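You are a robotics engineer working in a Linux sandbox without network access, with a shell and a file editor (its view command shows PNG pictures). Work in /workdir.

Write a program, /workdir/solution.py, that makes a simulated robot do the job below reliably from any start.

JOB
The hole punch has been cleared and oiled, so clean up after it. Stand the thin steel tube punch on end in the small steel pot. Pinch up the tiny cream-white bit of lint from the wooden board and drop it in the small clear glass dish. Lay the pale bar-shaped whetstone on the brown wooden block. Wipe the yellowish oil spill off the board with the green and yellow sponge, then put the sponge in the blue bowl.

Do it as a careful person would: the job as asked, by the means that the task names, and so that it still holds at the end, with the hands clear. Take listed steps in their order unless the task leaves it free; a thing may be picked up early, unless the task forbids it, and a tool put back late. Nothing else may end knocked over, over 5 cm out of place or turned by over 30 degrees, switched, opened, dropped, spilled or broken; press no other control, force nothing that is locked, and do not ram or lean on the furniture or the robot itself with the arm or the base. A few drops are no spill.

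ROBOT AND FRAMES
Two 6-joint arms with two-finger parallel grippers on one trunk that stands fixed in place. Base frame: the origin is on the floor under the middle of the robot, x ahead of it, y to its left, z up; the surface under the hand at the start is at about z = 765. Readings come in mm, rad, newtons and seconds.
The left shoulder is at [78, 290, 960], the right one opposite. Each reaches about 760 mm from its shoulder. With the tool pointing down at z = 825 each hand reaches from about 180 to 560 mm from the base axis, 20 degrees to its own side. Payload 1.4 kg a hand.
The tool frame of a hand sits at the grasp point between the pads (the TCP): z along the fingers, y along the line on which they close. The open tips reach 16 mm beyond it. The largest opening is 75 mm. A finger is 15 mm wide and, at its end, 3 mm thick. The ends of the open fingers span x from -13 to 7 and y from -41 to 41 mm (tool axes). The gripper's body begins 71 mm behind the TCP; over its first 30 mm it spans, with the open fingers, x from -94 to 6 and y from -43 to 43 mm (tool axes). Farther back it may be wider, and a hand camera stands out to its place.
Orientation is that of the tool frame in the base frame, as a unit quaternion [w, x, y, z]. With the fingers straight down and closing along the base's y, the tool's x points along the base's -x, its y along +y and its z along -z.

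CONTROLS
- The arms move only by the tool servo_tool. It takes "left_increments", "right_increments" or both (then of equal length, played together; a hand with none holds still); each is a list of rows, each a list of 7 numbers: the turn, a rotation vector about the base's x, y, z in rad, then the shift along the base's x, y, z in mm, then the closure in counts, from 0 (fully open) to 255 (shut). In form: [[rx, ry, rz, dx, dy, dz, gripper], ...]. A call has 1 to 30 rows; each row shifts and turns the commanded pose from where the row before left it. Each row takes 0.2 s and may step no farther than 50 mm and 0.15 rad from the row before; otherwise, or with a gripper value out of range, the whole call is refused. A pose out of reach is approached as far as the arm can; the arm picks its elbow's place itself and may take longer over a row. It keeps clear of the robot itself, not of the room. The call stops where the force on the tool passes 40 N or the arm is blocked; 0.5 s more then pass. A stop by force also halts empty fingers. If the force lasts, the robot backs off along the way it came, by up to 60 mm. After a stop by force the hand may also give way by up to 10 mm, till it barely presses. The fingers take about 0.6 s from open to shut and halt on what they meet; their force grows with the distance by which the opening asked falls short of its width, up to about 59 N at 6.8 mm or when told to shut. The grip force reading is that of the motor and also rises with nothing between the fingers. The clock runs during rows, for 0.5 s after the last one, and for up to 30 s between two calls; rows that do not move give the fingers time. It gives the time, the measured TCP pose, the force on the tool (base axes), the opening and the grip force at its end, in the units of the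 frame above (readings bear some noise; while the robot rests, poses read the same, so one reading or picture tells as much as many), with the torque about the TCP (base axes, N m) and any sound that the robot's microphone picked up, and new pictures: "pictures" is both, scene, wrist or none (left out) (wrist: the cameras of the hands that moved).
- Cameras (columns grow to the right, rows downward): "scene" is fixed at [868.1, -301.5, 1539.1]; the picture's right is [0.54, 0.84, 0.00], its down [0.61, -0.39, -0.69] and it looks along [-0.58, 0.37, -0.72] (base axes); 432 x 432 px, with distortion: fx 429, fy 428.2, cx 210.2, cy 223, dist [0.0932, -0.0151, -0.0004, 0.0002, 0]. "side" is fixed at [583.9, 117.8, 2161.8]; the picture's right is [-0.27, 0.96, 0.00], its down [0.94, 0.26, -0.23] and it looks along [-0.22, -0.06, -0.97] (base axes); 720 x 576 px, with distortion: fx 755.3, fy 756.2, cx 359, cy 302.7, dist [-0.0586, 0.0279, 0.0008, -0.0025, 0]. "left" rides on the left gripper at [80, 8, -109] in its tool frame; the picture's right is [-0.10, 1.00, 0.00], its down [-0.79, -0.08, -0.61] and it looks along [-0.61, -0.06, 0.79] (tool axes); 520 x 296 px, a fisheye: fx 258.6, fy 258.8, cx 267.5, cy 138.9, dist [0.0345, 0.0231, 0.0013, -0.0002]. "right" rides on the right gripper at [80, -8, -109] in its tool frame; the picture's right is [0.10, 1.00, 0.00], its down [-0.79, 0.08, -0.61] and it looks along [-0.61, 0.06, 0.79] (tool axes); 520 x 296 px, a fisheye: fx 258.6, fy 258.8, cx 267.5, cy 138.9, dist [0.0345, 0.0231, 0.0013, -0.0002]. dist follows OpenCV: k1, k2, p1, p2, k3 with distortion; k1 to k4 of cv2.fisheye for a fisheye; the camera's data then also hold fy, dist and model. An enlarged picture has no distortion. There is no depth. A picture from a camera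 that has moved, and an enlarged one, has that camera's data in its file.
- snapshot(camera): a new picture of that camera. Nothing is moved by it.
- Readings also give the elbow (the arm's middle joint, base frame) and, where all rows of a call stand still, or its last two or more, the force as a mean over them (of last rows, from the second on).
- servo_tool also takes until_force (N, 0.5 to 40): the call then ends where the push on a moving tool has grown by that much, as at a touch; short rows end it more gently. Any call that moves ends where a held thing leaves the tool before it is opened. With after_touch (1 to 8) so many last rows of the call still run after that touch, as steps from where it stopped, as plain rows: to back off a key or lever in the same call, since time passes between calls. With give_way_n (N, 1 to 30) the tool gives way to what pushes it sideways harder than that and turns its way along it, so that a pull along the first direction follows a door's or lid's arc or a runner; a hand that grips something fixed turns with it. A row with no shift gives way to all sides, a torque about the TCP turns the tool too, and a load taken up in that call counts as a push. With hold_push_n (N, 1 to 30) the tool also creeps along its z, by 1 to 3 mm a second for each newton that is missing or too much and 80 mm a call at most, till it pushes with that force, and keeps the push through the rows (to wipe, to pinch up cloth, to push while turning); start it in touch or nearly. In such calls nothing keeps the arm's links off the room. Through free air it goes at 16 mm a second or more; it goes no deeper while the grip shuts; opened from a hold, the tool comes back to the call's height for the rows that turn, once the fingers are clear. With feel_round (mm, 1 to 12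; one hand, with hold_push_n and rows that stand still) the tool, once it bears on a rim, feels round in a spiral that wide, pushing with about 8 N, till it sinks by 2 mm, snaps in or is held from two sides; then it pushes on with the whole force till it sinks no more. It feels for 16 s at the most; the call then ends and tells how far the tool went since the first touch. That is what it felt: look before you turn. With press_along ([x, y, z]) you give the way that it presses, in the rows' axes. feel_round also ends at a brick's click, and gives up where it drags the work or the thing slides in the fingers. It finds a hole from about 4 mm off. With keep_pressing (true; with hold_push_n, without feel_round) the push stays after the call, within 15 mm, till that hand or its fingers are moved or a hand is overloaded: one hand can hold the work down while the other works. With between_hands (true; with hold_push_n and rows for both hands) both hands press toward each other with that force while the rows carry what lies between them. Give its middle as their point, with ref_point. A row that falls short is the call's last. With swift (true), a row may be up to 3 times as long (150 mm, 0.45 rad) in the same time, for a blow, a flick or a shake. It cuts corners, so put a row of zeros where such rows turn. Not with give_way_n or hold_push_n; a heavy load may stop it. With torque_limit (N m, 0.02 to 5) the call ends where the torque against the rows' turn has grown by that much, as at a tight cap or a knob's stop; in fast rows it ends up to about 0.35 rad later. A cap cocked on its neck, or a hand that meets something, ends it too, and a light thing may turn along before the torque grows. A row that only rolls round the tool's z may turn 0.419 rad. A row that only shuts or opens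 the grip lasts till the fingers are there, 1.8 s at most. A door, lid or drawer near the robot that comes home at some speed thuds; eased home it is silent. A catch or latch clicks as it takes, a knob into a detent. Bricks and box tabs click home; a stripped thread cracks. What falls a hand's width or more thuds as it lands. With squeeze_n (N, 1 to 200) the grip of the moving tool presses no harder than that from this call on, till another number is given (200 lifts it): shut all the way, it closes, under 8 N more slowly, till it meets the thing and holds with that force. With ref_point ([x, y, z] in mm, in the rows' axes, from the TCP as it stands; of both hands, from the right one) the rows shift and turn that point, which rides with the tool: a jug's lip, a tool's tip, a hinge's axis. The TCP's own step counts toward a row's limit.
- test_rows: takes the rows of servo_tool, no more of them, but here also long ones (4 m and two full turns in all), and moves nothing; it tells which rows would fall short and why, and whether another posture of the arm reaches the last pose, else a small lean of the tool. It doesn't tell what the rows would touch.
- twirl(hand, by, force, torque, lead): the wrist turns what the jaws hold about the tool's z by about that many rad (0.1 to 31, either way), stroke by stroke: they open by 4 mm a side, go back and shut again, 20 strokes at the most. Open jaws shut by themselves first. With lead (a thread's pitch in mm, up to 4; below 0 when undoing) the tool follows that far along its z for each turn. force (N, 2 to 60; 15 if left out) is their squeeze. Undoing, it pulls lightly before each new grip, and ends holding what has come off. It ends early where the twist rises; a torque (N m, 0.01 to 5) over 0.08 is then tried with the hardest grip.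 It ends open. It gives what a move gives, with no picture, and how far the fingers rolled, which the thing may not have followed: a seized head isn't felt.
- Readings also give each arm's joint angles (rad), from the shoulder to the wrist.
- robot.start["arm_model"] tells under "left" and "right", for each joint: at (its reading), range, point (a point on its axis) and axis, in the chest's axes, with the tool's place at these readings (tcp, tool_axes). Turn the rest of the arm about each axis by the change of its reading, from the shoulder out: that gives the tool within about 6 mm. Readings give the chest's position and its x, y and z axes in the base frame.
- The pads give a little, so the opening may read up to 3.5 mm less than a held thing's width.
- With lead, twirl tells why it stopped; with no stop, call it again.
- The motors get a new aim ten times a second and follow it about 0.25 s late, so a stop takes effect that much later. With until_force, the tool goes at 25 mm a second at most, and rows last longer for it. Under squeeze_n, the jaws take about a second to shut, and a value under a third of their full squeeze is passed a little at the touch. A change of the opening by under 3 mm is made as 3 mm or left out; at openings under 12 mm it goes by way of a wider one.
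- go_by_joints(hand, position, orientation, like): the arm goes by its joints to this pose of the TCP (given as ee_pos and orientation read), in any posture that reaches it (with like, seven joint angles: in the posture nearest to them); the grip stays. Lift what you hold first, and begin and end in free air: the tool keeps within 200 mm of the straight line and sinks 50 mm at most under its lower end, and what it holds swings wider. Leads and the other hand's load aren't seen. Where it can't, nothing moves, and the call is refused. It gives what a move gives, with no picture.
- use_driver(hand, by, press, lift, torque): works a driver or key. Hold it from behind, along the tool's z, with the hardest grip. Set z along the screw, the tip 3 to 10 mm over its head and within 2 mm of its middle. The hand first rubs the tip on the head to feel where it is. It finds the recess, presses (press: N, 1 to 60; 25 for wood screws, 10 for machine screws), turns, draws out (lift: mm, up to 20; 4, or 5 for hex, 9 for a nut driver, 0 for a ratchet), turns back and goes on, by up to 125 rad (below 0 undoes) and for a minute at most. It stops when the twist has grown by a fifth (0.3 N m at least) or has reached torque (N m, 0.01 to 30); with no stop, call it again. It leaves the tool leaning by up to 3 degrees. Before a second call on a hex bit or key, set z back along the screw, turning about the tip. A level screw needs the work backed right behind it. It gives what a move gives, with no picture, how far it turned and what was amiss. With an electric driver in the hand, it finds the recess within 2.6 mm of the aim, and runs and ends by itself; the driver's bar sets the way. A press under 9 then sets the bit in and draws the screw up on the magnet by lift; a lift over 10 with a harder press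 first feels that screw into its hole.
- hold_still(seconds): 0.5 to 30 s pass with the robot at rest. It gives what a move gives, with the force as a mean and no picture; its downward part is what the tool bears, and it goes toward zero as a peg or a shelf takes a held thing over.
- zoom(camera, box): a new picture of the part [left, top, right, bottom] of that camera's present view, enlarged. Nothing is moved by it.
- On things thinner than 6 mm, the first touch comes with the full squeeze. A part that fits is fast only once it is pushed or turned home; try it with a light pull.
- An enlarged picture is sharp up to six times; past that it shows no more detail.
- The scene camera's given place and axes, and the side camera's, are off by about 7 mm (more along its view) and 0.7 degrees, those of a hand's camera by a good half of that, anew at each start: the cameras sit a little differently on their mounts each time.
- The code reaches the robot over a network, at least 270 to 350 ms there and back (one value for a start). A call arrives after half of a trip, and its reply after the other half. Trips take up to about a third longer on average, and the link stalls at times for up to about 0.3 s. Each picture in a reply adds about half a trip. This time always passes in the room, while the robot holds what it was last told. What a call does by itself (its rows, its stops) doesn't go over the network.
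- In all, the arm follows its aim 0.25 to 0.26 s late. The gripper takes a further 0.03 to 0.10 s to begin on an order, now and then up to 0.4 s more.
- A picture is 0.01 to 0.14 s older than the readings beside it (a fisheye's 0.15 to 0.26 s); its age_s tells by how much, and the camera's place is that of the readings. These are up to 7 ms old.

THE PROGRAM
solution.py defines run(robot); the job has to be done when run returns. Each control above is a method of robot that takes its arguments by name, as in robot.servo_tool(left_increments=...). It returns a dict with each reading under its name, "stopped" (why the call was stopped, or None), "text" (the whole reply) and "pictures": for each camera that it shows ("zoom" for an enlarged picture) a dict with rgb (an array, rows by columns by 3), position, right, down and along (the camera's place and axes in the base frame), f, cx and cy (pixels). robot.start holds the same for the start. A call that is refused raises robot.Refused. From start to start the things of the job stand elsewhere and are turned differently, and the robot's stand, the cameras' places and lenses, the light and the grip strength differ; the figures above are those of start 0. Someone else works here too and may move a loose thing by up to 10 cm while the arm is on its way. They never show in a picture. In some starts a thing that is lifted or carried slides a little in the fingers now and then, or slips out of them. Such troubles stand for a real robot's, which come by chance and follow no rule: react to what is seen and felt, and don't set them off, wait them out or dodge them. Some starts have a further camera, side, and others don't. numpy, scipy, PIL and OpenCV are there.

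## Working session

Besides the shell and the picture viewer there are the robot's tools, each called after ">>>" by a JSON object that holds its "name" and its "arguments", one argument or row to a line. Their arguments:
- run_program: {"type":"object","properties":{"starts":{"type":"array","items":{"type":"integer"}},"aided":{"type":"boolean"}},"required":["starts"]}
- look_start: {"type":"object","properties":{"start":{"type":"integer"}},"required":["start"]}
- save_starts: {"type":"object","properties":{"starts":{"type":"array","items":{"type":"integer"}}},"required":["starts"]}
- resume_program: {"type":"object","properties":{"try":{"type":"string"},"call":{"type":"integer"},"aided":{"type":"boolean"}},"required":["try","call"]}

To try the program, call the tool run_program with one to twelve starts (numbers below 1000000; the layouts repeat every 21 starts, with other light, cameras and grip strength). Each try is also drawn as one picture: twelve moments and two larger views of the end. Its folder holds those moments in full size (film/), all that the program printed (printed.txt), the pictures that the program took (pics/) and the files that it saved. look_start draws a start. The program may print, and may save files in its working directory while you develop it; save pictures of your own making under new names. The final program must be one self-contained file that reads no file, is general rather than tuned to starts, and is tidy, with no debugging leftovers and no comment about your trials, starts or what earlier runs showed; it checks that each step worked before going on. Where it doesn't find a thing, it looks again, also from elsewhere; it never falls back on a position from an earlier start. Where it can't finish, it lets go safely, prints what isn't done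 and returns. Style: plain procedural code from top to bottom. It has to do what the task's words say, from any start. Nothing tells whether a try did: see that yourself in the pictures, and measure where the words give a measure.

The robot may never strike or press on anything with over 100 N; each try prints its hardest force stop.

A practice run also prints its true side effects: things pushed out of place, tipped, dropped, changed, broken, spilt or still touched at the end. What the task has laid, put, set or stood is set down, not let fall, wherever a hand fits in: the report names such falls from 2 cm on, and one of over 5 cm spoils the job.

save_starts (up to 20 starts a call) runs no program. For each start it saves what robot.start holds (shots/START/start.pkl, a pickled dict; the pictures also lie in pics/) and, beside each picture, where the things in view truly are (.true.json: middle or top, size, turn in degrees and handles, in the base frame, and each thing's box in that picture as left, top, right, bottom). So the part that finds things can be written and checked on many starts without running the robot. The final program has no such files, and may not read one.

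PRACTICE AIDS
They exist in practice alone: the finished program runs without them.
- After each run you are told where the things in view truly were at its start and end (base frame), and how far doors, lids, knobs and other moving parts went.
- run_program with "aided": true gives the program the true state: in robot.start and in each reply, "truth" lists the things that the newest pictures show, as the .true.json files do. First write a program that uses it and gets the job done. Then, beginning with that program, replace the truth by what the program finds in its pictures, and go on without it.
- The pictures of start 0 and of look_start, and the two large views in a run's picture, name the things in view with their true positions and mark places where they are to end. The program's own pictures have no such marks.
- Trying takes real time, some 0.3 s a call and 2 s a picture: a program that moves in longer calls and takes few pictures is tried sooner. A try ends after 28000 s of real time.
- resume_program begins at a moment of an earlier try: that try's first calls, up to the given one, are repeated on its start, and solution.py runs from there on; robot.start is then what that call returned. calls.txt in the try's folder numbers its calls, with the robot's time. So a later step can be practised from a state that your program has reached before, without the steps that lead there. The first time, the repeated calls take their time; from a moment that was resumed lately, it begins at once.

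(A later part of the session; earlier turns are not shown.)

```bash
cd /workdir && sed -n 1,420p core.py
```

```text
"""Clean up after the hole punch.

The scene camera maps the board and finds the things on it. Before each grasp and each release the
hand's camera is matched to that map, which tells where the hand truly is. Lengths are in mm,
headings and pitches in degrees, joint angles in rad.
"""
import contextlib
import itertools
from types import SimpleNamespace

import cv2
import numpy as np
from scipy.optimize import least_squares
from scipy.spatial import ConvexHull
from scipy.spatial.transform import Rotation

BOARD = 765.0
WORK_AREA = (170, 770, -470, 540)
UP = np.array([0.0, 0.0, 1.0])

# Height, length and width of each thing, whether it is round, and the least score that counts as seen.
# The things are looked for in this order, the plainest first.
SHAPES = {
    "bowl": (56, 140, 140, True, 0.45),
    "sponge": (32, 88, 58, False, 0.40),
    "block": (22, 118, 68, False, 0.42),
    "pot": (50, 48, 48, True, 0.52),
    "stone": (45, 197, 38, False, 0.42),
    "dish": (17, 53, 53, True, 0.31),
    "oil": (0, 62, 62, True, 0.35),
    "punch": (3, 78, 7, False, 0.40),
    "lint": (3, 8, 8, True, 0.40),
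}

# The things that the hand's camera places better than the map does, and the least score for that.
SEEN_CLOSE = {"punch": 0.22, "lint": 0.24, "sponge": 0.5}

# How each thing is taken and put down, in the job's order.
# pad: the place along the fingers that grips it, at `level` over the board and `shifts` from its middle;
# pitches: the leans of the hand, the best first; widths: the openings that mean it is held;
# squeeze: the grip in N; weight: what the arm has to bear, in N;
# rest: the height over the board at which it is let go; it comes from `rise` above and `slant` short of there,
# after a look at the goal from `aside` back along its way.
HANDLING = {
    "punch": SimpleNamespace(goal="pot", pad=12, level=4, shifts=(17,), pitches=(-28, -22, -15, -8, 0),
                             opening=30, squeeze=200, widths=(2, 10), weight=0,
                             rest=21, rise=72, slant=10, aside=75, release=18),
    "lint": SimpleNamespace(goal="dish", pad=13, level=3, shifts=(0,), pitches=(0, 10, 20, 30, 40),
                            opening=27, squeeze=200, widths=(1, 12), weight=0,
                            rest=16, rise=20, slant=0, aside=0, release=24),
    "stone": SimpleNamespace(goal="block", pad=0, level=32, shifts=(0, -8), pitches=range(15, 56, 5),
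                             opening=50, squeeze=200, widths=(25, 48), weight=6.5,
                             rest=22, rise=28, slant=0, aside=75, release=50),
    "sponge": SimpleNamespace(goal="bowl", pad=0, level=27, shifts=(0,), pitches=(10, 0, 20, 30, 40),
                              opening=75, squeeze=12, widths=(15, 66), weight=0,
                              rest=24, rise=52, slant=0, aside=0, release=75),
}

JOINTS = [0, 1, 3, 4, 5, 6]
STIFFNESS = np.array([80, 80, 80, 10, 10, 10]) * 1000.0
ERROR_SPREAD = np.array([0.015, 0.015, 0.015, 0.04, 0.04, 0.05, 10, 10, 4])
PLAY = np.array([0, 0.016, 0.009, 0.008, 0, 0])
PLAY_PER_NEWTON = np.array([0, 0.002, 0.0015, 0.005, 0, 0])
LEAST_ELBOW = 0.62


class Setback(Exception):
    """A step went wrong and has to be begun again."""


# ---------------------------------------------------------------- geometry

def unit(yaw):
    a = np.radians(yaw)
    return np.array([np.cos(a), np.sin(a), 0.0])


def facing(heading, pitch):
    """The tool's axes with the fingers down and leaning by `pitch` toward `heading`."""
    return Rotation.from_euler("ZY", [heading, -pitch], degrees=True).as_matrix() @ np.diag([-1.0, 1, -1])


def turned(rotvec):
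    return Rotation.from_rotvec(rotvec).as_matrix()


def turn_between(start, end):
    return Rotation.from_matrix(end @ np.swapaxes(start, -1, -2)).as_rotvec()


def step_between(start, end):
    return np.r_[turn_between(start[1], end[1]), end[0] - start[0]]


def outside(name, yaw, x, y):
    """How far the offsets x, y from a thing's middle lie outside its outline."""
    _, length, width, is_round, _ = SHAPES[name]
    if is_round:
        return np.hypot(x, y) - width / 2
    c, s, _ = unit(yaw)
    return np.maximum(abs(c * x + s * y) - length / 2, abs(c * y - s * x) - width / 2)


def body_of(thing):
    """Points round the top and the foot of a thing."""
    height, length, width, is_round, _ = SHAPES[thing.name]
    if is_round:
        rim = [unit(a) * width / 2 for a in range(0, 360, 20)]
    else:
        rim = [unit(thing.yaw) * u * length + unit(thing.yaw + 90) * v * width
               for u in np.linspace(-0.5, 0.5, 11) for v in (-0.5, 0, 0.5)]
    return np.vstack([thing.top + rim, thing.top + rim - height * UP])


def moved_to(thing, place):
    return SimpleNamespace(name=thing.name, top=np.r_[place[:2], thing.top[2]], yaw=thing.yaw, score=thing.score)


def hand_parts(opening):
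    """Points on the two fingers, the gripper's body and its camera, in the tool frame."""
    profile = ((16, -4, 3), (0, -13, 6), (-15, -30, 10), (-30, -48, 15), (-43, -65, 20), (-55, -80, 24), (-71, -94, 24))
    fingers = [[(x, side * (opening / 2 + y), z) for z, back, thick in profile
                for x in np.linspace(back, 6, 4) for y in (0, thick)] for side in (-1, 1)]
    body = list(itertools.product(np.linspace(-94, 6, 5), np.linspace(-55, 55, 5), (-71, -100, -130)))
    camera = list(itertools.product((35, 65, 96), (-24, 0, 24), (-92, -126)))
    return [np.array(part, float) for part in (*fingers, body, camera)]


def clearance(job, points, places, axes, skip):
    """For each pose, the least distance from the tool's points to the things that are not skipped."""
    world = places[:, None] + points @ np.swapaxes(axes, 1, 2)
    gaps = [np.maximum(outside(t.name, t.yaw, world[..., 0] - t.top[0], world[..., 1] - t.top[1]),
                       world[..., 2] - t.top[2]).min(1)
            for name, t in job.things.items() if name not in (*skip, "oil", "lint")]
    return np.min(gaps + [np.full(len(places), 100.0)], 0)


# ---------------------------------------------------------------- pictures

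def project(cam, points):
    d = (np.asarray(points, float) - cam["position"]) @ np.array([cam["right"], cam["down"], cam["along"]]).T
    depth = np.maximum(d[..., 2], 1e-3)
    x, y = d[..., 0] / depth, d[..., 1] / depth
    k, scale = cam.get("dist"), 1
    if k is not None and cam["model"] == "fisheye":
        r = np.hypot(x, y) + 1e-9
        scale = np.arctan(r) * np.polyval([k[3], k[2], k[1], k[0], 1], np.arctan(r) ** 2) / r
    elif k is not None:
        scale = np.polyval([k[4], k[1], k[0], 1], np.minimum(x * x + y * y, 1.5))
    return np.stack([cam["cx"] + cam["f"] * x * scale, cam["cy"] + cam.get("fy", cam["f"]) * y * scale], -1)


def carried(cam, axes, place):
    """The camera turned by `axes` about the origin and then shifted to `place`."""
    return dict(cam, position=axes @ cam["position"] + place, **{k: axes @ cam[k] for k in ("right", "down", "along")})


def hide(cam, bodies, margin):
    """The camera with these convex bodies, grown by the margin, left out of its view."""
    clear = cam.get("clear", np.ones(cam["rgb"].shape[:2], np.uint8)).copy()
    grow = margin * np.vstack([np.eye(3), -np.eye(3)])
    for body in bodies:
        points = (body[:, None] + grow).reshape(-1, 3)
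        points = points[(points - cam["position"]) @ cam["along"] > 5]
        if len(points):
            cv2.fillConvexPoly(clear, cv2.convexHull(project(cam, points).clip(-9999, 9999).astype(np.int32)), 0)
    return dict(cam, clear=clear)


def around(place, half):
    return (max(place[0] - half, WORK_AREA[0] - 40), min(place[0] + half, WORK_AREA[1] + 40),
            max(place[1] - half, WORK_AREA[2] - 40), min(place[1] + half, WORK_AREA[3] + 40))


def level_grid(area, z, step):
    x, y = np.meshgrid(np.arange(area[0], area[1], step), np.arange(area[2], area[3], step), indexing="ij")
    return np.stack([x, y, np.full(x.shape, float(z))], -1)


def blur(image, sigma):
    return cv2.GaussianBlur(image, (0, 0), sigma)


def top_view(cams, grid):
    """The pictures laid onto a level grid: the logarithms of the colours, and where the grid is seen."""
    total = np.zeros(grid.shape, np.float32)
    weight = np.zeros(grid.shape[:2], np.float32)
    step = grid[1, 0, 0] - grid[0, 0, 0]
    for cam in cams:
        uv = project(cam, grid).astype(np.float32).clip(-9, 9999)
        distance = np.linalg.norm(grid - cam["position"], axis=-1)
        seen = cv2.remap(hide(cam, [], 0)["clear"], uv, None, cv2.INTER_NEAREST)
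        seen *= distance < 3.5 * (cam["position"][2] - grid[0, 0, 2])
        if seen.any():
            w = cv2.distanceTransform(seen, cv2.DIST_L2, 3).clip(0, 20)
            smooth = blur(cam["rgb"].astype(np.float32), 0.4 * step * cam["f"] / np.median(distance[seen > 0]))
            total += w[..., None] * cv2.remap(smooth, uv, None, cv2.INTER_LINEAR, borderMode=cv2.BORDER_REPLICATE)
            weight += w
    return np.log(total / (weight[..., None] + 1e-6) + 10), weight > 0


def against_board(view, seen, board, size):
    """The view less the running median of the board's colours over `size` pixels."""
    board = board & seen if (board & seen).any() else seen
    filled = np.where(board[..., None], view, np.median(view[board], 0))
    median = cv2.medianBlur((filled * 45).round().astype(np.uint8), min(int(size) | 1, 151))
    return ((view - median / 45) * seen[..., None]).astype(np.float32)


def tint(name, view):
    """How much each spot has the colour of the thing: about 1 on it and 0 on the board."""
    r, g, b = view[..., 0], view[..., 1], view[..., 2]
    green, yellow = np.minimum(g - r, g - b + 0.3) / 0.4, (np.minimum(r, g) - b - 0.35) / 0.4
    return {"bowl": (b - r) / 0.6, "sponge": np.maximum(green, yellow.clip(None, 0.6)), "block": (r - g) / 0.15,
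            "pot": -g / 0.9, "stone": (b - 0.6 * r) / 0.2, "dish": g, "oil": (2 * g - r - b) / 0.15,
            "punch": (b - r) / 0.15, "lint": np.minimum(r, b) / 0.4}[name]


def edge_field(view, seen, faint):
    """Edges as complex numbers: twice the gradient's angle, and of length 1 where they are not faint."""
    g = (cv2.Sobel(view, cv2.CV_32F, 0, 1) + 1j * cv2.Sobel(view, cv2.CV_32F, 1, 0)) / 8
    return (g * g).mean(2) / ((abs(g) ** 2).mean(2) + faint ** 2) * cv2.erode(seen.astype(np.uint8), np.ones((3, 3)))


def mean_under(image, kernel):
    """At every place, the image's mean under the kernel; for complex ones, the part that agrees."""
    kernel = kernel / abs(kernel).sum()
    parts = [(image.real, kernel.real)] + [(image.imag, kernel.imag)] * np.iscomplexobj(image)
    return sum(cv2.filter2D(i.astype(np.float32), -1, k.astype(np.float32), borderType=cv2.BORDER_CONSTANT)
               for i, k in parts)


def board_edges(tiles):
    """The edges of the largest wood-coloured region, as half planes."""
    grid = level_grid(WORK_AREA, BOARD, 4)
    view, seen = top_view(tiles, grid)
    view = view - np.median(view[seen], 0)
    wood = seen & (abs(view[..., 0] - view[..., 2]) < 0.15) & (view[..., 1] > -0.6)
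    wood = cv2.morphologyEx(wood.astype(np.uint8), cv2.MORPH_OPEN, np.ones((7, 7)))
    _, labels, stats, _ = cv2.connectedComponentsWithStats(cv2.dilate(wood, np.ones((9, 9))))
    return ConvexHull(grid[(labels == 1 + stats[1:, 4].argmax()) & (wood > 0)][:, :2]).equations


def off_board(job, points):
    return (points[..., :2] @ job.edges[:, :2].T + job.edges[:, 2]).max(-1)


def best_match(job, name, cams, centre, reach, step, yaws, lift):
    """The place and turn within reach of the centre at which the thing's outline and colour fit best."""
    height, length, width, is_round, _ = SHAPES[name]
    grid = level_grid(around(centre, reach + length / 2 + width / 4 + height + 35), BOARD + lift + height, step)
    view, seen = top_view(cams, grid)
    best = SimpleNamespace(name=name, top=centre, yaw=0, score=0.0)
    if not seen.any():
        return best
    edges = edge_field(view, seen, 0.02 if name == "dish" else 0.035)
    board = off_board(job, grid) < 8
    view = against_board(view, seen, board, (30 + 3 * width + 1.5 * length) / step)
    colour = tint(name, view).clip(-0.15, 1.3)
    clutter = np.where(seen, abs(view @ [[0, 3, 0], [0.7, -3, -1.5], [0, 0, 1.5]]).max(2).clip(0, 0.6), 0.12)
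    allowed = board & (np.linalg.norm((grid - centre)[..., :2], axis=-1) <= reach)
    eye = cams[0]["position"]
    foot = (eye - centre)[:2] * height / (eye[2] - BOARD - lift)
    band = 4 + width / 8
    n = int((np.hypot(length, width) / 2 + np.linalg.norm(foot) + max(3 * band, 24)) / step) + 2
    x, y = np.mgrid[-n:n + 1, -n:n + 1] * step
    for yaw in [0] if is_round else yaws:
        c, s, _ = unit(yaw)
        along, across = c * x + s * y, c * y - s * x
        top = outside(name, yaw, x, y)
        taper = 20 if name == "bowl" else 0
        body = np.min([outside(name, yaw, x - t * foot[0], y - t * foot[1]) + t * taper
                       for t in np.linspace(0, 1, 9)], 0)
        normal = np.gradient(top, step, axis=0) + 1j * np.gradient(top, step, axis=1)
        rim = normal ** 2 * np.exp(-(top / max(0.8 * step, 0.02 * width + 0.8)) ** 2 / 2)
        outline = mean_under(edges, rim)
        if name == "stone":
            halves = [mean_under(edges, rim * (side * across > 0)) for side in (-1, 1)]
            outline = np.minimum(outline, 1.8 * np.minimum(*halves))
        if name == "dish":
            spoke = x - 0.55 * foot[0] + 1j * (y - 0.55 * foot[1])
            star = np.exp(8j * np.angle(spoke)) * (abs(spoke) > 4) * (abs(spoke) < 16)
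            fine = colour - blur(colour, 2 / step)
            contrast = 1.3 * np.hypot(mean_under(fine, star.real), mean_under(fine, star.imag))
            contrast /= mean_under(abs(fine), abs(star)) + 0.02
        else:
            ring = (body > band / 3) & (body < 4 * band / 3)
            sector = (across > 0) + 2 * (along > 0) * is_round
            beside = np.array([mean_under(colour, ring * (sector == k) * 1.0) for k in np.unique(sector)])
            contrast = mean_under(colour, (top < 0) * 1.0) - (beside.mean(0) if name == "pot" else beside.max(0))
        score = contrast if name == "oil" else np.sqrt(outline.clip(0) * contrast.clip(0))
        if name == "stone":
            streak = (abs(along) < 50) * (abs(across) < 14) * np.where(abs(across) < 4.5, -2.1, 1)
            score *= 0.7 + 0.3 * (mean_under(view[..., 1], streak) / 0.06).clip(0, 1)
        if name == "punch":
            lengthwise = (edges * np.exp(-2j * np.radians(yaw + 90))).real + 0.5 * ~seen
            ends = [(abs(along - end) < 9) * (abs(across) < 7) * 1.0 for end in (-54, 54)]
            sides = [(abs(along) < 35) * (abs(across - side) < 3) * 1.0 for side in (-16, -10, 10, 16)]
            score -= (np.max([mean_under(lengthwise, end) for end in ends], 0) - 0.15).clip(0)
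            score -= 1.5 * (np.max([mean_under(clutter, side) for side in sides], 0) - 0.13).clip(0)
            score -= 0.3 * (mean_under(tint(name, view), (top < 0) * 1.0) - 1.3).clip(0)
        if name in ("dish", "lint"):
            score -= 2 * (mean_under(clutter, (body > 0.7 * band) * (body < 3 * band) * 1.0) - 0.1).clip(0)
        at = np.unravel_index((score * allowed).argmax(), score.shape)
        if allowed[at] and score[at] > best.score:
            best = SimpleNamespace(name=name, top=grid[at], yaw=yaw, score=float(score[at]))
    return best


def find(job, name, cams, near=None, reach=700, lift=0, least=None):
    """The thing as these pictures show it, within reach of where `near` is, or None."""
    centre, yaw = (near.top, near.yaw) if near else (np.r_[np.reshape(WORK_AREA, (2, 2)).mean(1), BOARD], 0)
    step = 1.25 if name in ("dish", "punch", "lint") else 2 if name in ("pot", "oil") else 4
    rough = best_match(job, name, cams, centre, reach, step, yaw + np.arange(-90, 90, 6), lift)
    thing = best_match(job, name, cams, rough.top, 12, min(step, 2), rough.yaw + np.arange(-6, 7, 1.5), lift)
    return thing if max(rough.score, thing.score) >= (least or SHAPES[name][4]) else None


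def grain(cams, grid):
    """The fine texture of the top view, and where it is seen."""
    view, seen = top_view(cams, grid)
    w = seen.astype(np.float32)
    fine, coarse = (blur(view.mean(2) * w, s) / (blur(w, s) + 1e-4) for s in (0.7, 5))
    return np.tanh((fine - coarse) * w / 0.08), seen


def matching_spots(cam, tiles, grid, half, search, stride):
    """Spots of the board as the camera places them, and where the same spots lie on the map."""
    mine, seen = grain([cam], grid)
    mapped, known = grain(tiles, grid)
    mapped = cv2.copyMakeBorder(mapped, search, search, search, search, cv2.BORDER_CONSTANT)
    step = grid[1, 0, 0] - grid[0, 0, 0]
    pairs = []
    for i, j in itertools.product(range(half, grid.shape[0] - half, stride), range(half, grid.shape[1] - half, stride)):
        patch = np.s_[i - half:i + half + 1, j - half:j + half + 1]
        if (seen[patch] & known[patch]).mean() < 0.85:
            continue
        fit = cv2.matchTemplate(mapped[i - half:i + half + 2 * search + 1, j - half:j + half + 2 * search + 1],
                                mine[patch], cv2.TM_CCOEFF_NORMED)
        _, peak, _, (b, a) = cv2.minMaxLoc(fit)
        if peak > 0.4 and 0 < a < 2 * search and 0 < b < 2 * search:
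            da, db = ((lo - hi) / (2 * (lo + hi - 2 * peak) - 1e-9)
                      for lo, hi in ((fit[a - 1, b], fit[a + 1, b]), (fit[a, b - 1], fit[a, b + 1])))
            pairs.append((grid[i, j], grid[i, j] + step * np.array([a + da - search, b + db - search, 0])))
    return np.array(pairs)


def register(lens, place, axes, tiles):
    """The shift and turn of the tool that make its camera's picture agree with the map, or None."""
    def camera(change):
        return carried(lens, turned(change[3:]) @ axes, place + change[:3])

    change = np.zeros(6)
    area = around(place + 70 * axes[:, 2], 230 + (place[2] - BOARD) / 2)
    for step, half, search, stride, tolerance in ((2.5, 12, 26, 5, 4), (2.5, 12, 8, 6, 2.5), (1.25, 18, 5, 10, 1.5)):
        pairs = matching_spots(camera(change), tiles, level_grid(area, BOARD, step), half, search, stride)
        if len(pairs) < 20:
            return None
        agree = cv2.findHomography(pairs[:, 0, :2], pairs[:, 1, :2], cv2.RANSAC, tolerance, maxIters=3000)[1]
        pairs = pairs[agree.ravel() > 0]
        if len(pairs) < 20:
            return None
        pixels = project(camera(change), pairs[:, 0])
        change = least_squares(
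            lambda c: np.r_[(project(camera(c), pairs[:, 1]) - pixels).ravel(), c[:3] / 6, c[3:] * 40],
            change, loss="soft_l1", x_scale=[2] * 3 + [0.01] * 3).x
    return change if len(pairs) >= 35 else None


def lens_shift(lens):
    """How far the camera truly sits from its given place, by the outline of the open fingers, and a score."""
    outer = ((40.3, 12), (41.3, 10), (42.2, 5), (43, 0), (44, -5), (45, -10), (46.7, -15), (48.5, -20), (50.5, -25),
             (52.5, -30))
    inner = ((36.2, 10), (35.2, 5), (34.2, 0), (33.2, -5))
    pairs = ([((y - 1.2, z), (y + 1.2, z)) for y, z in outer] + [((y + 1.2, z), (y - 1.2, z)) for y, z in inner]
             + [((38.6, 12), (38.6, 17.5))] * 4)
    points = np.array([[(6, side * pair[k][0], pair[k][1]) for side in (-1, 1) for pair in pairs] for k in (0, 1)])
    light = blur(np.log(lens["rgb"].mean(2).astype(np.float32) + 10), 0.6)
    axes = np.array([lens["right"], lens["down"], lens["along"]])
    shift = np.zeros(3)
    for across, along in ((np.arange(-11, 11.1, 0.5), np.arange(-10, 11, 2)),
                          (np.arange(-0.6, 0.7, 0.2), np.arange(-2, 2.1, 0.5))):
        trials = shift + np.array(list(itertools.product(across, across, along))) @ axes
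        on, off = (cv2.remap(light, uv, None, cv2.INTER_LINEAR)
                   for uv in project(lens, points[:, None] - trials[None, :, None]).astype(np.float32))
        scores = (off - on).clip(-0.3, 0.9).mean(1)
        shift = trials[scores.argmax()]
    return shift, scores.max()


# ---------------------------------------------------------------- the arms

def make_arm(start, side):
    model = start["arm_model"][side]
    chest = np.array(start["chest position"])
    axes = np.array(model["axis"])[JOINTS]
    limits = np.array(model["range"])[JOINTS] + [0.04, -0.04]
    limits[2, 0] = LEAST_ELBOW
    return SimpleNamespace(
        side=side, sign=1 if side == "left" else -1, at=np.array(model["at"])[JOINTS], limits=limits,
        pivots=np.array(model["point"])[JOINTS] + chest, axes=axes / np.linalg.norm(axes, axis=1)[:, None],
        tcp=np.array(model["tcp"]) + chest, tool=Rotation.from_matrix(np.array(model["tool_axes"]).T).as_matrix(),
        error=np.zeros(9), mount=np.zeros(3), mount_score=0.45, opening=75, weight=0, load=None)


def forward(arm, q):
    """For rows of joint angles: the tool's places and axes, the Jacobians and the joints' places."""
    turn, shift = np.eye(3)[None], np.zeros((len(q), 3))
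    axes, pivots = [], []
    for i in range(6):
        pivots.append(turn @ arm.pivots[i] + shift)
        turn = turn @ turned(np.outer(q[:, i] - arm.at[i], arm.axes[i]))
        shift = pivots[i] - turn @ arm.pivots[i]
        axes.append(turn @ arm.axes[i])
    places, axes, pivots = turn @ arm.tcp + shift, np.stack(axes, 1), np.stack(pivots, 1)
    jacobians = np.concatenate([np.cross(axes, places[:, None] - pivots), axes], 2).transpose(0, 2, 1)
    return places, turn @ arm.tool, jacobians, pivots


def inverse(arm, places, axes):
```

```bash
cd /workdir && sed -n 420,790p core.py
```

```text
def inverse(arm, places, axes):
    """The joint readings that bring the tool nearest to these poses on the map, and what they miss by."""
    q = np.tile(arm.at, (len(places), 1))
    scale = np.array([1, 1, 1, 400, 400, 400])
    for _ in range(30):
        at, turn, jacobians, _ = forward(arm, q + arm.error[:6])
        miss = np.hstack([places - arm.error[6:] - at, turn_between(turn, axes)]) * scale
        jacobians = jacobians * scale[:, None]
        pull = (miss[:, None] @ jacobians)[:, 0]
        free = np.where(pull < 0, q > arm.limits[:, 0], q < arm.limits[:, 1])
        jacobians = jacobians * free[:, None]
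        damped = jacobians.transpose(0, 2, 1) @ jacobians + 25 * np.eye(6)
        step = np.linalg.solve(damped, (pull * free)[..., None])[..., 0]
        q = np.clip(q + step / np.maximum(1, abs(step).max(1, keepdims=True) / 0.4), *arm.limits.T)
    return q, np.linalg.norm(miss, axis=1)


def joints(job, arm):
    return np.array(job.now[arm.side + "_joint angles"])[None, JOINTS]


def pose(job, arm):
    """Where the tool truly is on the map, as far as is known."""
    places, axes, _, _ = forward(arm, joints(job, arm) + arm.error[:6])
    return places[0] + arm.error[6:], axes[0]


def bearing(arm, place):
    return np.degrees(np.arctan2(place[1] - arm.pivots[0, 1], place[0] - arm.pivots[0, 0]))


def tool_points(opening, load):
    return np.vstack(hand_parts(opening) + ([load.points] if load else []))


def command_for(arm, q):
    """The pose to ask for so that the soft joints come to rest at q under the weight in the hand."""
    places, axes, _, _ = forward(arm, q + forward(arm, q)[2][:, 2] * arm.weight / STIFFNESS)
    return places[0], axes[0]


def overshoot(arm, q):
    """How far beyond q each joint has to be led to rise there against gravity and friction."""
    return np.sign(forward(arm, q)[2][:, 2]) * (PLAY + PLAY_PER_NEWTON * arm.weight)


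def rows_between(start, end, speed):
    """Equal turns and shifts from one pose to another, by `speed` mm a row unless that would take long."""
    step = step_between(start, end)
    turn, shift = np.linalg.norm(step[:3]), np.linalg.norm(step[3:])
    rows = int(max(min(max(shift / speed, turn / (0.04 + speed / 400)), 19), shift / 45, turn / 0.14)) + 1
    return [step / rows] * rows


def servo(job, arm, steps, **options):
    """Play these turns and shifts. A lost load is a setback, and so is a stop, unless the arm has merely sagged."""
    rows = [[*map(float, step), round(255 * (1 - arm.opening / 75))] for step in steps]
    for first in range(0, len(rows), 30):
        job.now = job.robot.servo_tool(**{arm.side + "_increments": rows[first:first + 30]}, **options)
        if arm.load and job.now[arm.side + "_width"] < HANDLING[arm.load.name].widths[0]:
            name, arm.load, arm.weight = arm.load.name, None, 0
            job.things[name] = moved_to(job.things[name], pose(job, arm)[0])
            raise Setback(f"the {name} left the fingers")
        if job.now["stopped"] and arm.weight and "blocked" in job.now["stopped"]:
            return
        if job.now["stopped"]:
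            arm.weight = 0
            raise Setback(job.now["stopped"])


def move(job, arm, place, axes, speed=40):
    """Go straight to a pose.

    A joint that works against gravity is led beyond its aim and then eased. Under a weight all of them are, and
    gently: a hand that is left hanging far below its command counts as blocked, and then sags.
    """
    now, goal = joints(job, arm), inverse(arm, place[None], axes[None])[0]
    start = command_for(arm, now)
    arm.weight = HANDLING[arm.load.name].weight if arm.load else 0
    beyond = overshoot(arm, goal)
    beyond *= (np.sign(beyond) * (goal - now) > 0.001) | (arm.weight > 0)
    peak = command_for(arm, goal + beyond)
    ease, pause = step_between(peak, command_for(arm, goal)), [np.zeros(6)] * 2
    ending = pause + [ease / 6] * 6 + pause if arm.weight else pause + [ease] if beyond.any() else []
    servo(job, arm, rows_between(start, peak, speed) + ending)


def lift(job, arm, height, speed):
    """Go straight up to a height, and make up for what the soft joints leave of the way."""
    place, axes = pose(job, arm)
    for _ in range(3):
        sag = 30 if arm.weight and job.now["stopped"] else 0
        move(job, arm, np.r_[place[:2], height + sag], axes, speed)
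        if pose(job, arm)[0][2] > height - 8:
            break


def lower(job, arm, place, axes, heights):
    """Come down on a place by stages; each makes up for what the joints' friction left of the one before."""
    for height in heights:
        for _ in range(2):
            move(job, arm, np.r_[place[:2], min(place[2] + height, pose(job, arm)[0][2])], axes, 10)
            miss = pose(job, arm)[0] - place - height * UP
            if np.linalg.norm(miss[:2]) < 3.5 and miss[2] < 5:
                break


def touch_down(job, arm, place, axes):
    """From just above a place on the board, go on down until the board stops the tool."""
    move(job, arm, place - 4 * UP, axes, 7)
    for _ in range(5):
        height = pose(job, arm)[0][2]
        servo(job, arm, [[0, 0, 0, 0, 0, -4]])
        if height - pose(job, arm)[0][2] < 1.5 and height < place[2] + 9:
            break


def lay_down(job, arm, place, axes, rise):
    """Take the load over its place and down, and cease to bear it, without a halt in which the arm could sag."""
    start, start_axes = pose(job, arm)
    places = np.array([np.r_[start[:2], max(start[2], place[2] + rise)], place + rise * UP, place - 3 * UP, place])
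    q = inverse(arm, places, np.array([start_axes, axes, axes, axes]))[0]
    q[:2] += overshoot(arm, q[:2])
    arm.weight *= 0.7  # the joints' friction bears the rest
    poses = [command_for(arm, angles[None]) for angles in (joints(job, arm)[0], *q[:3])]
    arm.weight = 0
    poses.append(command_for(arm, q[3:]))
    legs = zip(poses, poses[1:], (16, 14, 9, 10))
    servo(job, arm, [row for start, end, speed in legs for row in rows_between(start, end, speed)])


def grip(job, arm, opening, **options):
    arm.opening = opening
    servo(job, arm, np.zeros((3, 6)), **options)


def travel(job, arm, place, axes):
    """Go to a pose by the lowest way that keeps clear of the board and the things on it."""
    start, start_axes = pose(job, arm)
    points = tool_points(job.now[arm.side + "_width"], arm.load)
    share = np.linspace(0, 1, 30)[:, None]
    turns = turned(share * turn_between(start_axes, axes)) @ start_axes
    for height in np.arange(min(start[2], place[2]), 1000, 10):
        first, last = (np.r_[p[:2], max(p[2], height)] for p in (start, place))
        way = first + share * (last - first)
        lowest = (way[:, 2:] + turns[:, 2] @ points.T).min()
        if lowest > BOARD + 25 and clearance(job, points, way, turns, [arm.load.name] if arm.load else []).min() > 20:
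            break
    speed = 18 if arm.weight else 28 if arm.load else 40
    if first[2] > start[2] + 3:
        lift(job, arm, first[2], speed)
    move(job, arm, last, axes, speed)
    if last[2] > place[2] + 3:
        move(job, arm, place, axes, speed)


def park(job, arm):
    """Take the arm out of the scene camera's view of the board."""
    place = arm.pivots[0] * [1, 1, 0] + 260 * unit(55 * arm.sign) + (BOARD + 195) * UP
    if np.linalg.norm(pose(job, arm)[0] - place) > 60:
        travel(job, arm, place, facing(55 * arm.sign, 15))


# ---------------------------------------------------------------- looking

def scene_pictures(job, area, span):
    """Enlarged pictures, each about `span` mm wide, that cover the area, with the robot left out of them."""
    cam = job.robot.start["pictures"]["scene"]
    size = np.array(cam["rgb"].shape[1::-1])
    grid = level_grid(area, BOARD + 20, 20).reshape(-1, 3)
    uv = project(cam, grid)
    uv = uv[((uv >= 0) & (uv < size)).all(1)]
    if len(uv) < 10:
        return []
    low, extent = uv.min(0), np.ptp(uv, axis=0)
    counts = np.ceil(extent / (span * cam["f"] / np.linalg.norm(grid.mean(0) - cam["position"]))).astype(int)
    side = int((extent / counts).max()) + 4
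    pictures = []
    for corner in itertools.product(*(np.linspace(a, a + b - side, n) for a, b, n in zip(low, extent, counts))):
        left, top = np.clip(corner, 0, size - side).astype(int).tolist()
        if ((uv > [left, top]) & (uv < [left + side, top + side])).all(1).sum() > 8:
            reply = job.robot.zoom(camera="scene", box=[left, top, left + side, top + side])
            pictures.append(reply["pictures"]["zoom"])
    for arm in job.arms:
        place, axes = pose(job, arm)
        pivots = forward(arm, joints(job, arm) + arm.error[:6])[3][0] + arm.error[6:]
        links = [pivots[i:i + 2] for i in range(5)]
        hand = [place + part @ axes.T for part in hand_parts(job.now[arm.side + "_width"])]
        load = [place + arm.load.points @ axes.T] if arm.load else []
        pictures = [hide(hide(hide(picture, links, 65), hand, 7), load, 12) for picture in pictures]
    return pictures


def hand_picture(job, arm, picture=None):
    """A picture of the hand's camera, placed on the map; what that takes corrects the arm's model."""
    picture = picture or job.robot.snapshot(camera=arm.side)["pictures"][arm.side]
    read_axes = Rotation.from_quat(np.roll(job.now[arm.side + "_orientation"], -1)).as_matrix()
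    lens = carried(picture, read_axes.T, -read_axes.T @ job.now[arm.side + "_ee_pos"])
    width = job.now[arm.side + "_width"]
    if width > 74:
        shift, score = lens_shift(lens)
        if score > arm.mount_score:
            arm.mount, arm.mount_score = shift, score
    lens = hide(carried(lens, np.eye(3), arm.mount), hand_parts(width)[:3] + ([arm.load.points] if arm.load else []), 4)
    change = register(lens, *pose(job, arm), job.tiles)
    if change is not None:
        effect = np.hstack([forward(arm, joints(job, arm) + arm.error[:6])[2][0], np.eye(6, 3)]) * ERROR_SPREAD
        noise = np.diag([0.5, 0.5, 0.5, 0.003, 0.003, 0.003]) ** 2
        arm.error = arm.error + ERROR_SPREAD * (effect.T @ np.linalg.solve(effect @ effect.T + noise, change))
    place, axes = pose(job, arm)
    return carried(lens, axes, place)


def without_others(job, cams, names):
    bodies = [body_of(job.things[name]) for name in names if name in job.things and name != "oil"]
    return [hide(cam, bodies, 7) for cam in cams]


def plainer_than(job, name):
    """The things that could be taken for this one, and those that are already put away."""
    order = list(SHAPES)
    return [other for other in order if other != name and (order.index(other) < order.index(name) or other in job.done)]


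def survey(job):
    """Map the board afresh with the arms out of the way."""
    for arm in job.arms:
        try:
            park(job, arm)
        except Setback as trouble:
            print("While clearing the view:", trouble)
    job.tiles = scene_pictures(job, WORK_AREA, 330)
    if job.edges is None:
        job.edges, job.old_tiles = board_edges(job.tiles), job.tiles


def changes(job):
    """The map divided by the old map: plain grey where nothing has changed."""
    return [dict(now, rgb=(130 * (now["rgb"] + 10.0) / (old["rgb"] + 10.0) - 10).clip(0, 255),
                 clear=now["clear"] & old["clear"]) for now, old in zip(job.tiles, job.old_tiles)]


def novelty(job, grid, slid=0):
    """How much lighter or darker each spot is than on the old map, since which it has slid by so much.

    Soft shadows and slight shifts do not count.
    """
    (before, known), (after, seen) = top_view(job.old_tiles, grid - slid), top_view(job.tiles, grid)
    before, after = blur(before.mean(2), 0.8), blur(after.mean(2), 0.8)
    after -= blur((after - before) * (known & seen), 4 / (grid[1, 0, 0] - grid[0, 0, 0]))
    change = np.maximum(after - cv2.dilate(before, np.ones((3, 3))), cv2.erode(before, np.ones((3, 3))) - after)
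    return change.clip(0) * (known & seen)


def new_speck(job, grid, weight, slid=0):
    """The lint, as a small spot that was not there on the old map, or None."""
    change = (novelty(job, grid, slid) / 0.2).clip(0, 1)
    distance = np.hypot(*np.mgrid[-30:31, -30:31]) * (grid[1, 0, 0] - grid[0, 0, 0])
    score = weight * (mean_under(change, (distance < 4.5) * 1.0) - mean_under(change, (abs(distance - 14) < 3) * 1.0))
    at = np.unravel_index(score.argmax(), score.shape)
    return SimpleNamespace(name="lint", top=grid[at], yaw=0, score=score[at]) if score[at] > 0.3 else None


def stray_lint(job, last):
    """The lint where it has fallen or sprung to on the board, or None; the place it has left has changed too."""
    grid = level_grid(WORK_AREA, last.top[2], 0.8)
    to_last, to_old = (np.linalg.norm((grid - t.top)[..., :2], axis=-1) for t in (last, job.old_things["lint"]))
    speck = new_speck(job, grid, (off_board(job, grid) < 0) * (to_old > 14) * (1 - to_last / 1000))
    return speck and (find(job, "lint", job.tiles, speck, 6, 0, 0.1) or speck)


def find_again(job, old, cams, reach, least=None):
    """A thing that was seen before. What looked just so on the old map, where it did not lie, is something else."""
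    before = [hide(cam, [body_of(job.old_things[old.name])], 7) for cam in job.old_tiles]
    for _ in range(3):
        new = find(job, old.name, cams, old, reach, 0, least)
        if not new or not find(job, old.name, before, new, 4, 0, 0.65 * new.score):
            return new
        cams = [hide(cam, [body_of(new)], 3) for cam in cams]
    return None


def find_all(job):
    """Find on the map what is still to be dealt with."""
    for name in SHAPES:
        if name not in job.done and not (name == "oil" and name in job.things):
            old = job.things.pop(name, None)
            cams = without_others(job, job.tiles, plainer_than(job, name))
            new = find_again(job, old, cams, 140, 0.8 * SHAPES[name][4]) if old else find(job, name, cams)
            if old and not new and name in HANDLING:
                new = stray_lint(job, old) if name == "lint" else find(job, name, changes(job), old, 700, 0, 0.33)
            if old and not new:
                new = find_again(job, old, cams, 700)
            if new:
                job.things[name] = new
                job.old_things.setdefault(name, new)


def search(job, name):
    """Look over the board with the hands' cameras for a thing that the scene camera does not show."""
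    best = None
    for arm in job.arms:
        for heading, distance in itertools.product((15, -25, -60), (250, 400)):
            if best and best.score > 1.5 * SHAPES[name][4]:
                break
            place = arm.pivots[0] * [1, 1, 0] + distance * unit(heading * arm.sign) + (BOARD + 150) * UP
            travel(job, arm, place, facing(heading * arm.sign, 10))
            cams = without_others(job, [hand_picture(job, arm)], plainer_than(job, name))
            if name in job.old_things:
                thing = find_again(job, job.old_things[name], cams, 700)
            else:
                thing = find(job, name, cams, least=0.8 * SHAPES[name][4] if name == "punch" else None)
            if thing and (not best or thing.score > best.score):
                best = thing
        park(job, arm)
    if not best:
        raise Setback(f"the {name} is nowhere to be seen")
    job.things[name] = best
    job.old_things.setdefault(name, best)


def is_where_mapped(job, thing, cams):
    """Whether the part of the thing that these pictures show fits its picture on the map best without a shift."""
    _, length, width, _, _ = SHAPES[thing.name]
    step = 1.25 if length < 80 else 2
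    grid = level_grid(around(thing.top, length / 2 + 110), thing.top[2], step)
    (mapped, known), (now, seen) = grain(job.tiles, grid), grain(cams, grid)
    body = known & (outside(thing.name, thing.yaw, grid[..., 0] - thing.top[0], grid[..., 1] - thing.top[1]) < 4)
    if not body.any():
        return False
    x, y, w, h = cv2.boundingRect(body.astype(np.uint8))
    share, product, power_now, power_mapped = (
        cv2.matchTemplate(np.float32(image), np.float32(kernel * body)[y:y + h, x:x + w], cv2.TM_CCORR) / body.sum()
        for image, kernel in ((seen, 1), (now, mapped), (now ** 2, 1), (seen, mapped ** 2)))
    fit = product / np.sqrt((power_now * power_mapped).clip(1e-6)) * share.clip(0) ** 0.25 * (share > 0.1)
    _, peak, _, at = cv2.minMaxLoc(fit)
    return peak > 0.25 and step * np.hypot(at[0] - x, at[1] - y) < 3 + width / 16


def seems_moved(job, arm, name):
    """Look at the thing from where the hand is, and tell whether it seems to have left its place on the map.

    A thing that the hand hides may seem so as well; once it has been looked at afresh, its place is trusted.
    """
    old = job.things[name]
    close = without_others(job, [hand_picture(job, arm)], plainer_than(job, name))
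    new = name in SEEN_CLOSE and find(job, name, close, old, 12, 0, SEEN_CLOSE[name])
    if new and abs(new.yaw - old.yaw) < 25:
        job.things[name] = new
        return False
    if name in job.doubted or is_where_mapped(job, old, scene_pictures(job, around(old.top, 150), 480)):
        return False
    job.doubted.add(name)
    return True


def keep_map(job):
    """Let the present map be the old one, with which later maps are compared."""
    job.old_tiles = job.tiles
    job.old_things.update(job.things)


def has_moved(job, name):
    return np.linalg.norm(job.things[name].top - job.old_things[name].top) > 10


# ---------------------------------------------------------------- planning

def strain(job, arm, poses, rise, points, skip):
    """The cost of each pose: out of reach there or `rise` above, nearly stretched out, or close to things."""
    places, axes = (np.array(part) for part in zip(*poses))
```

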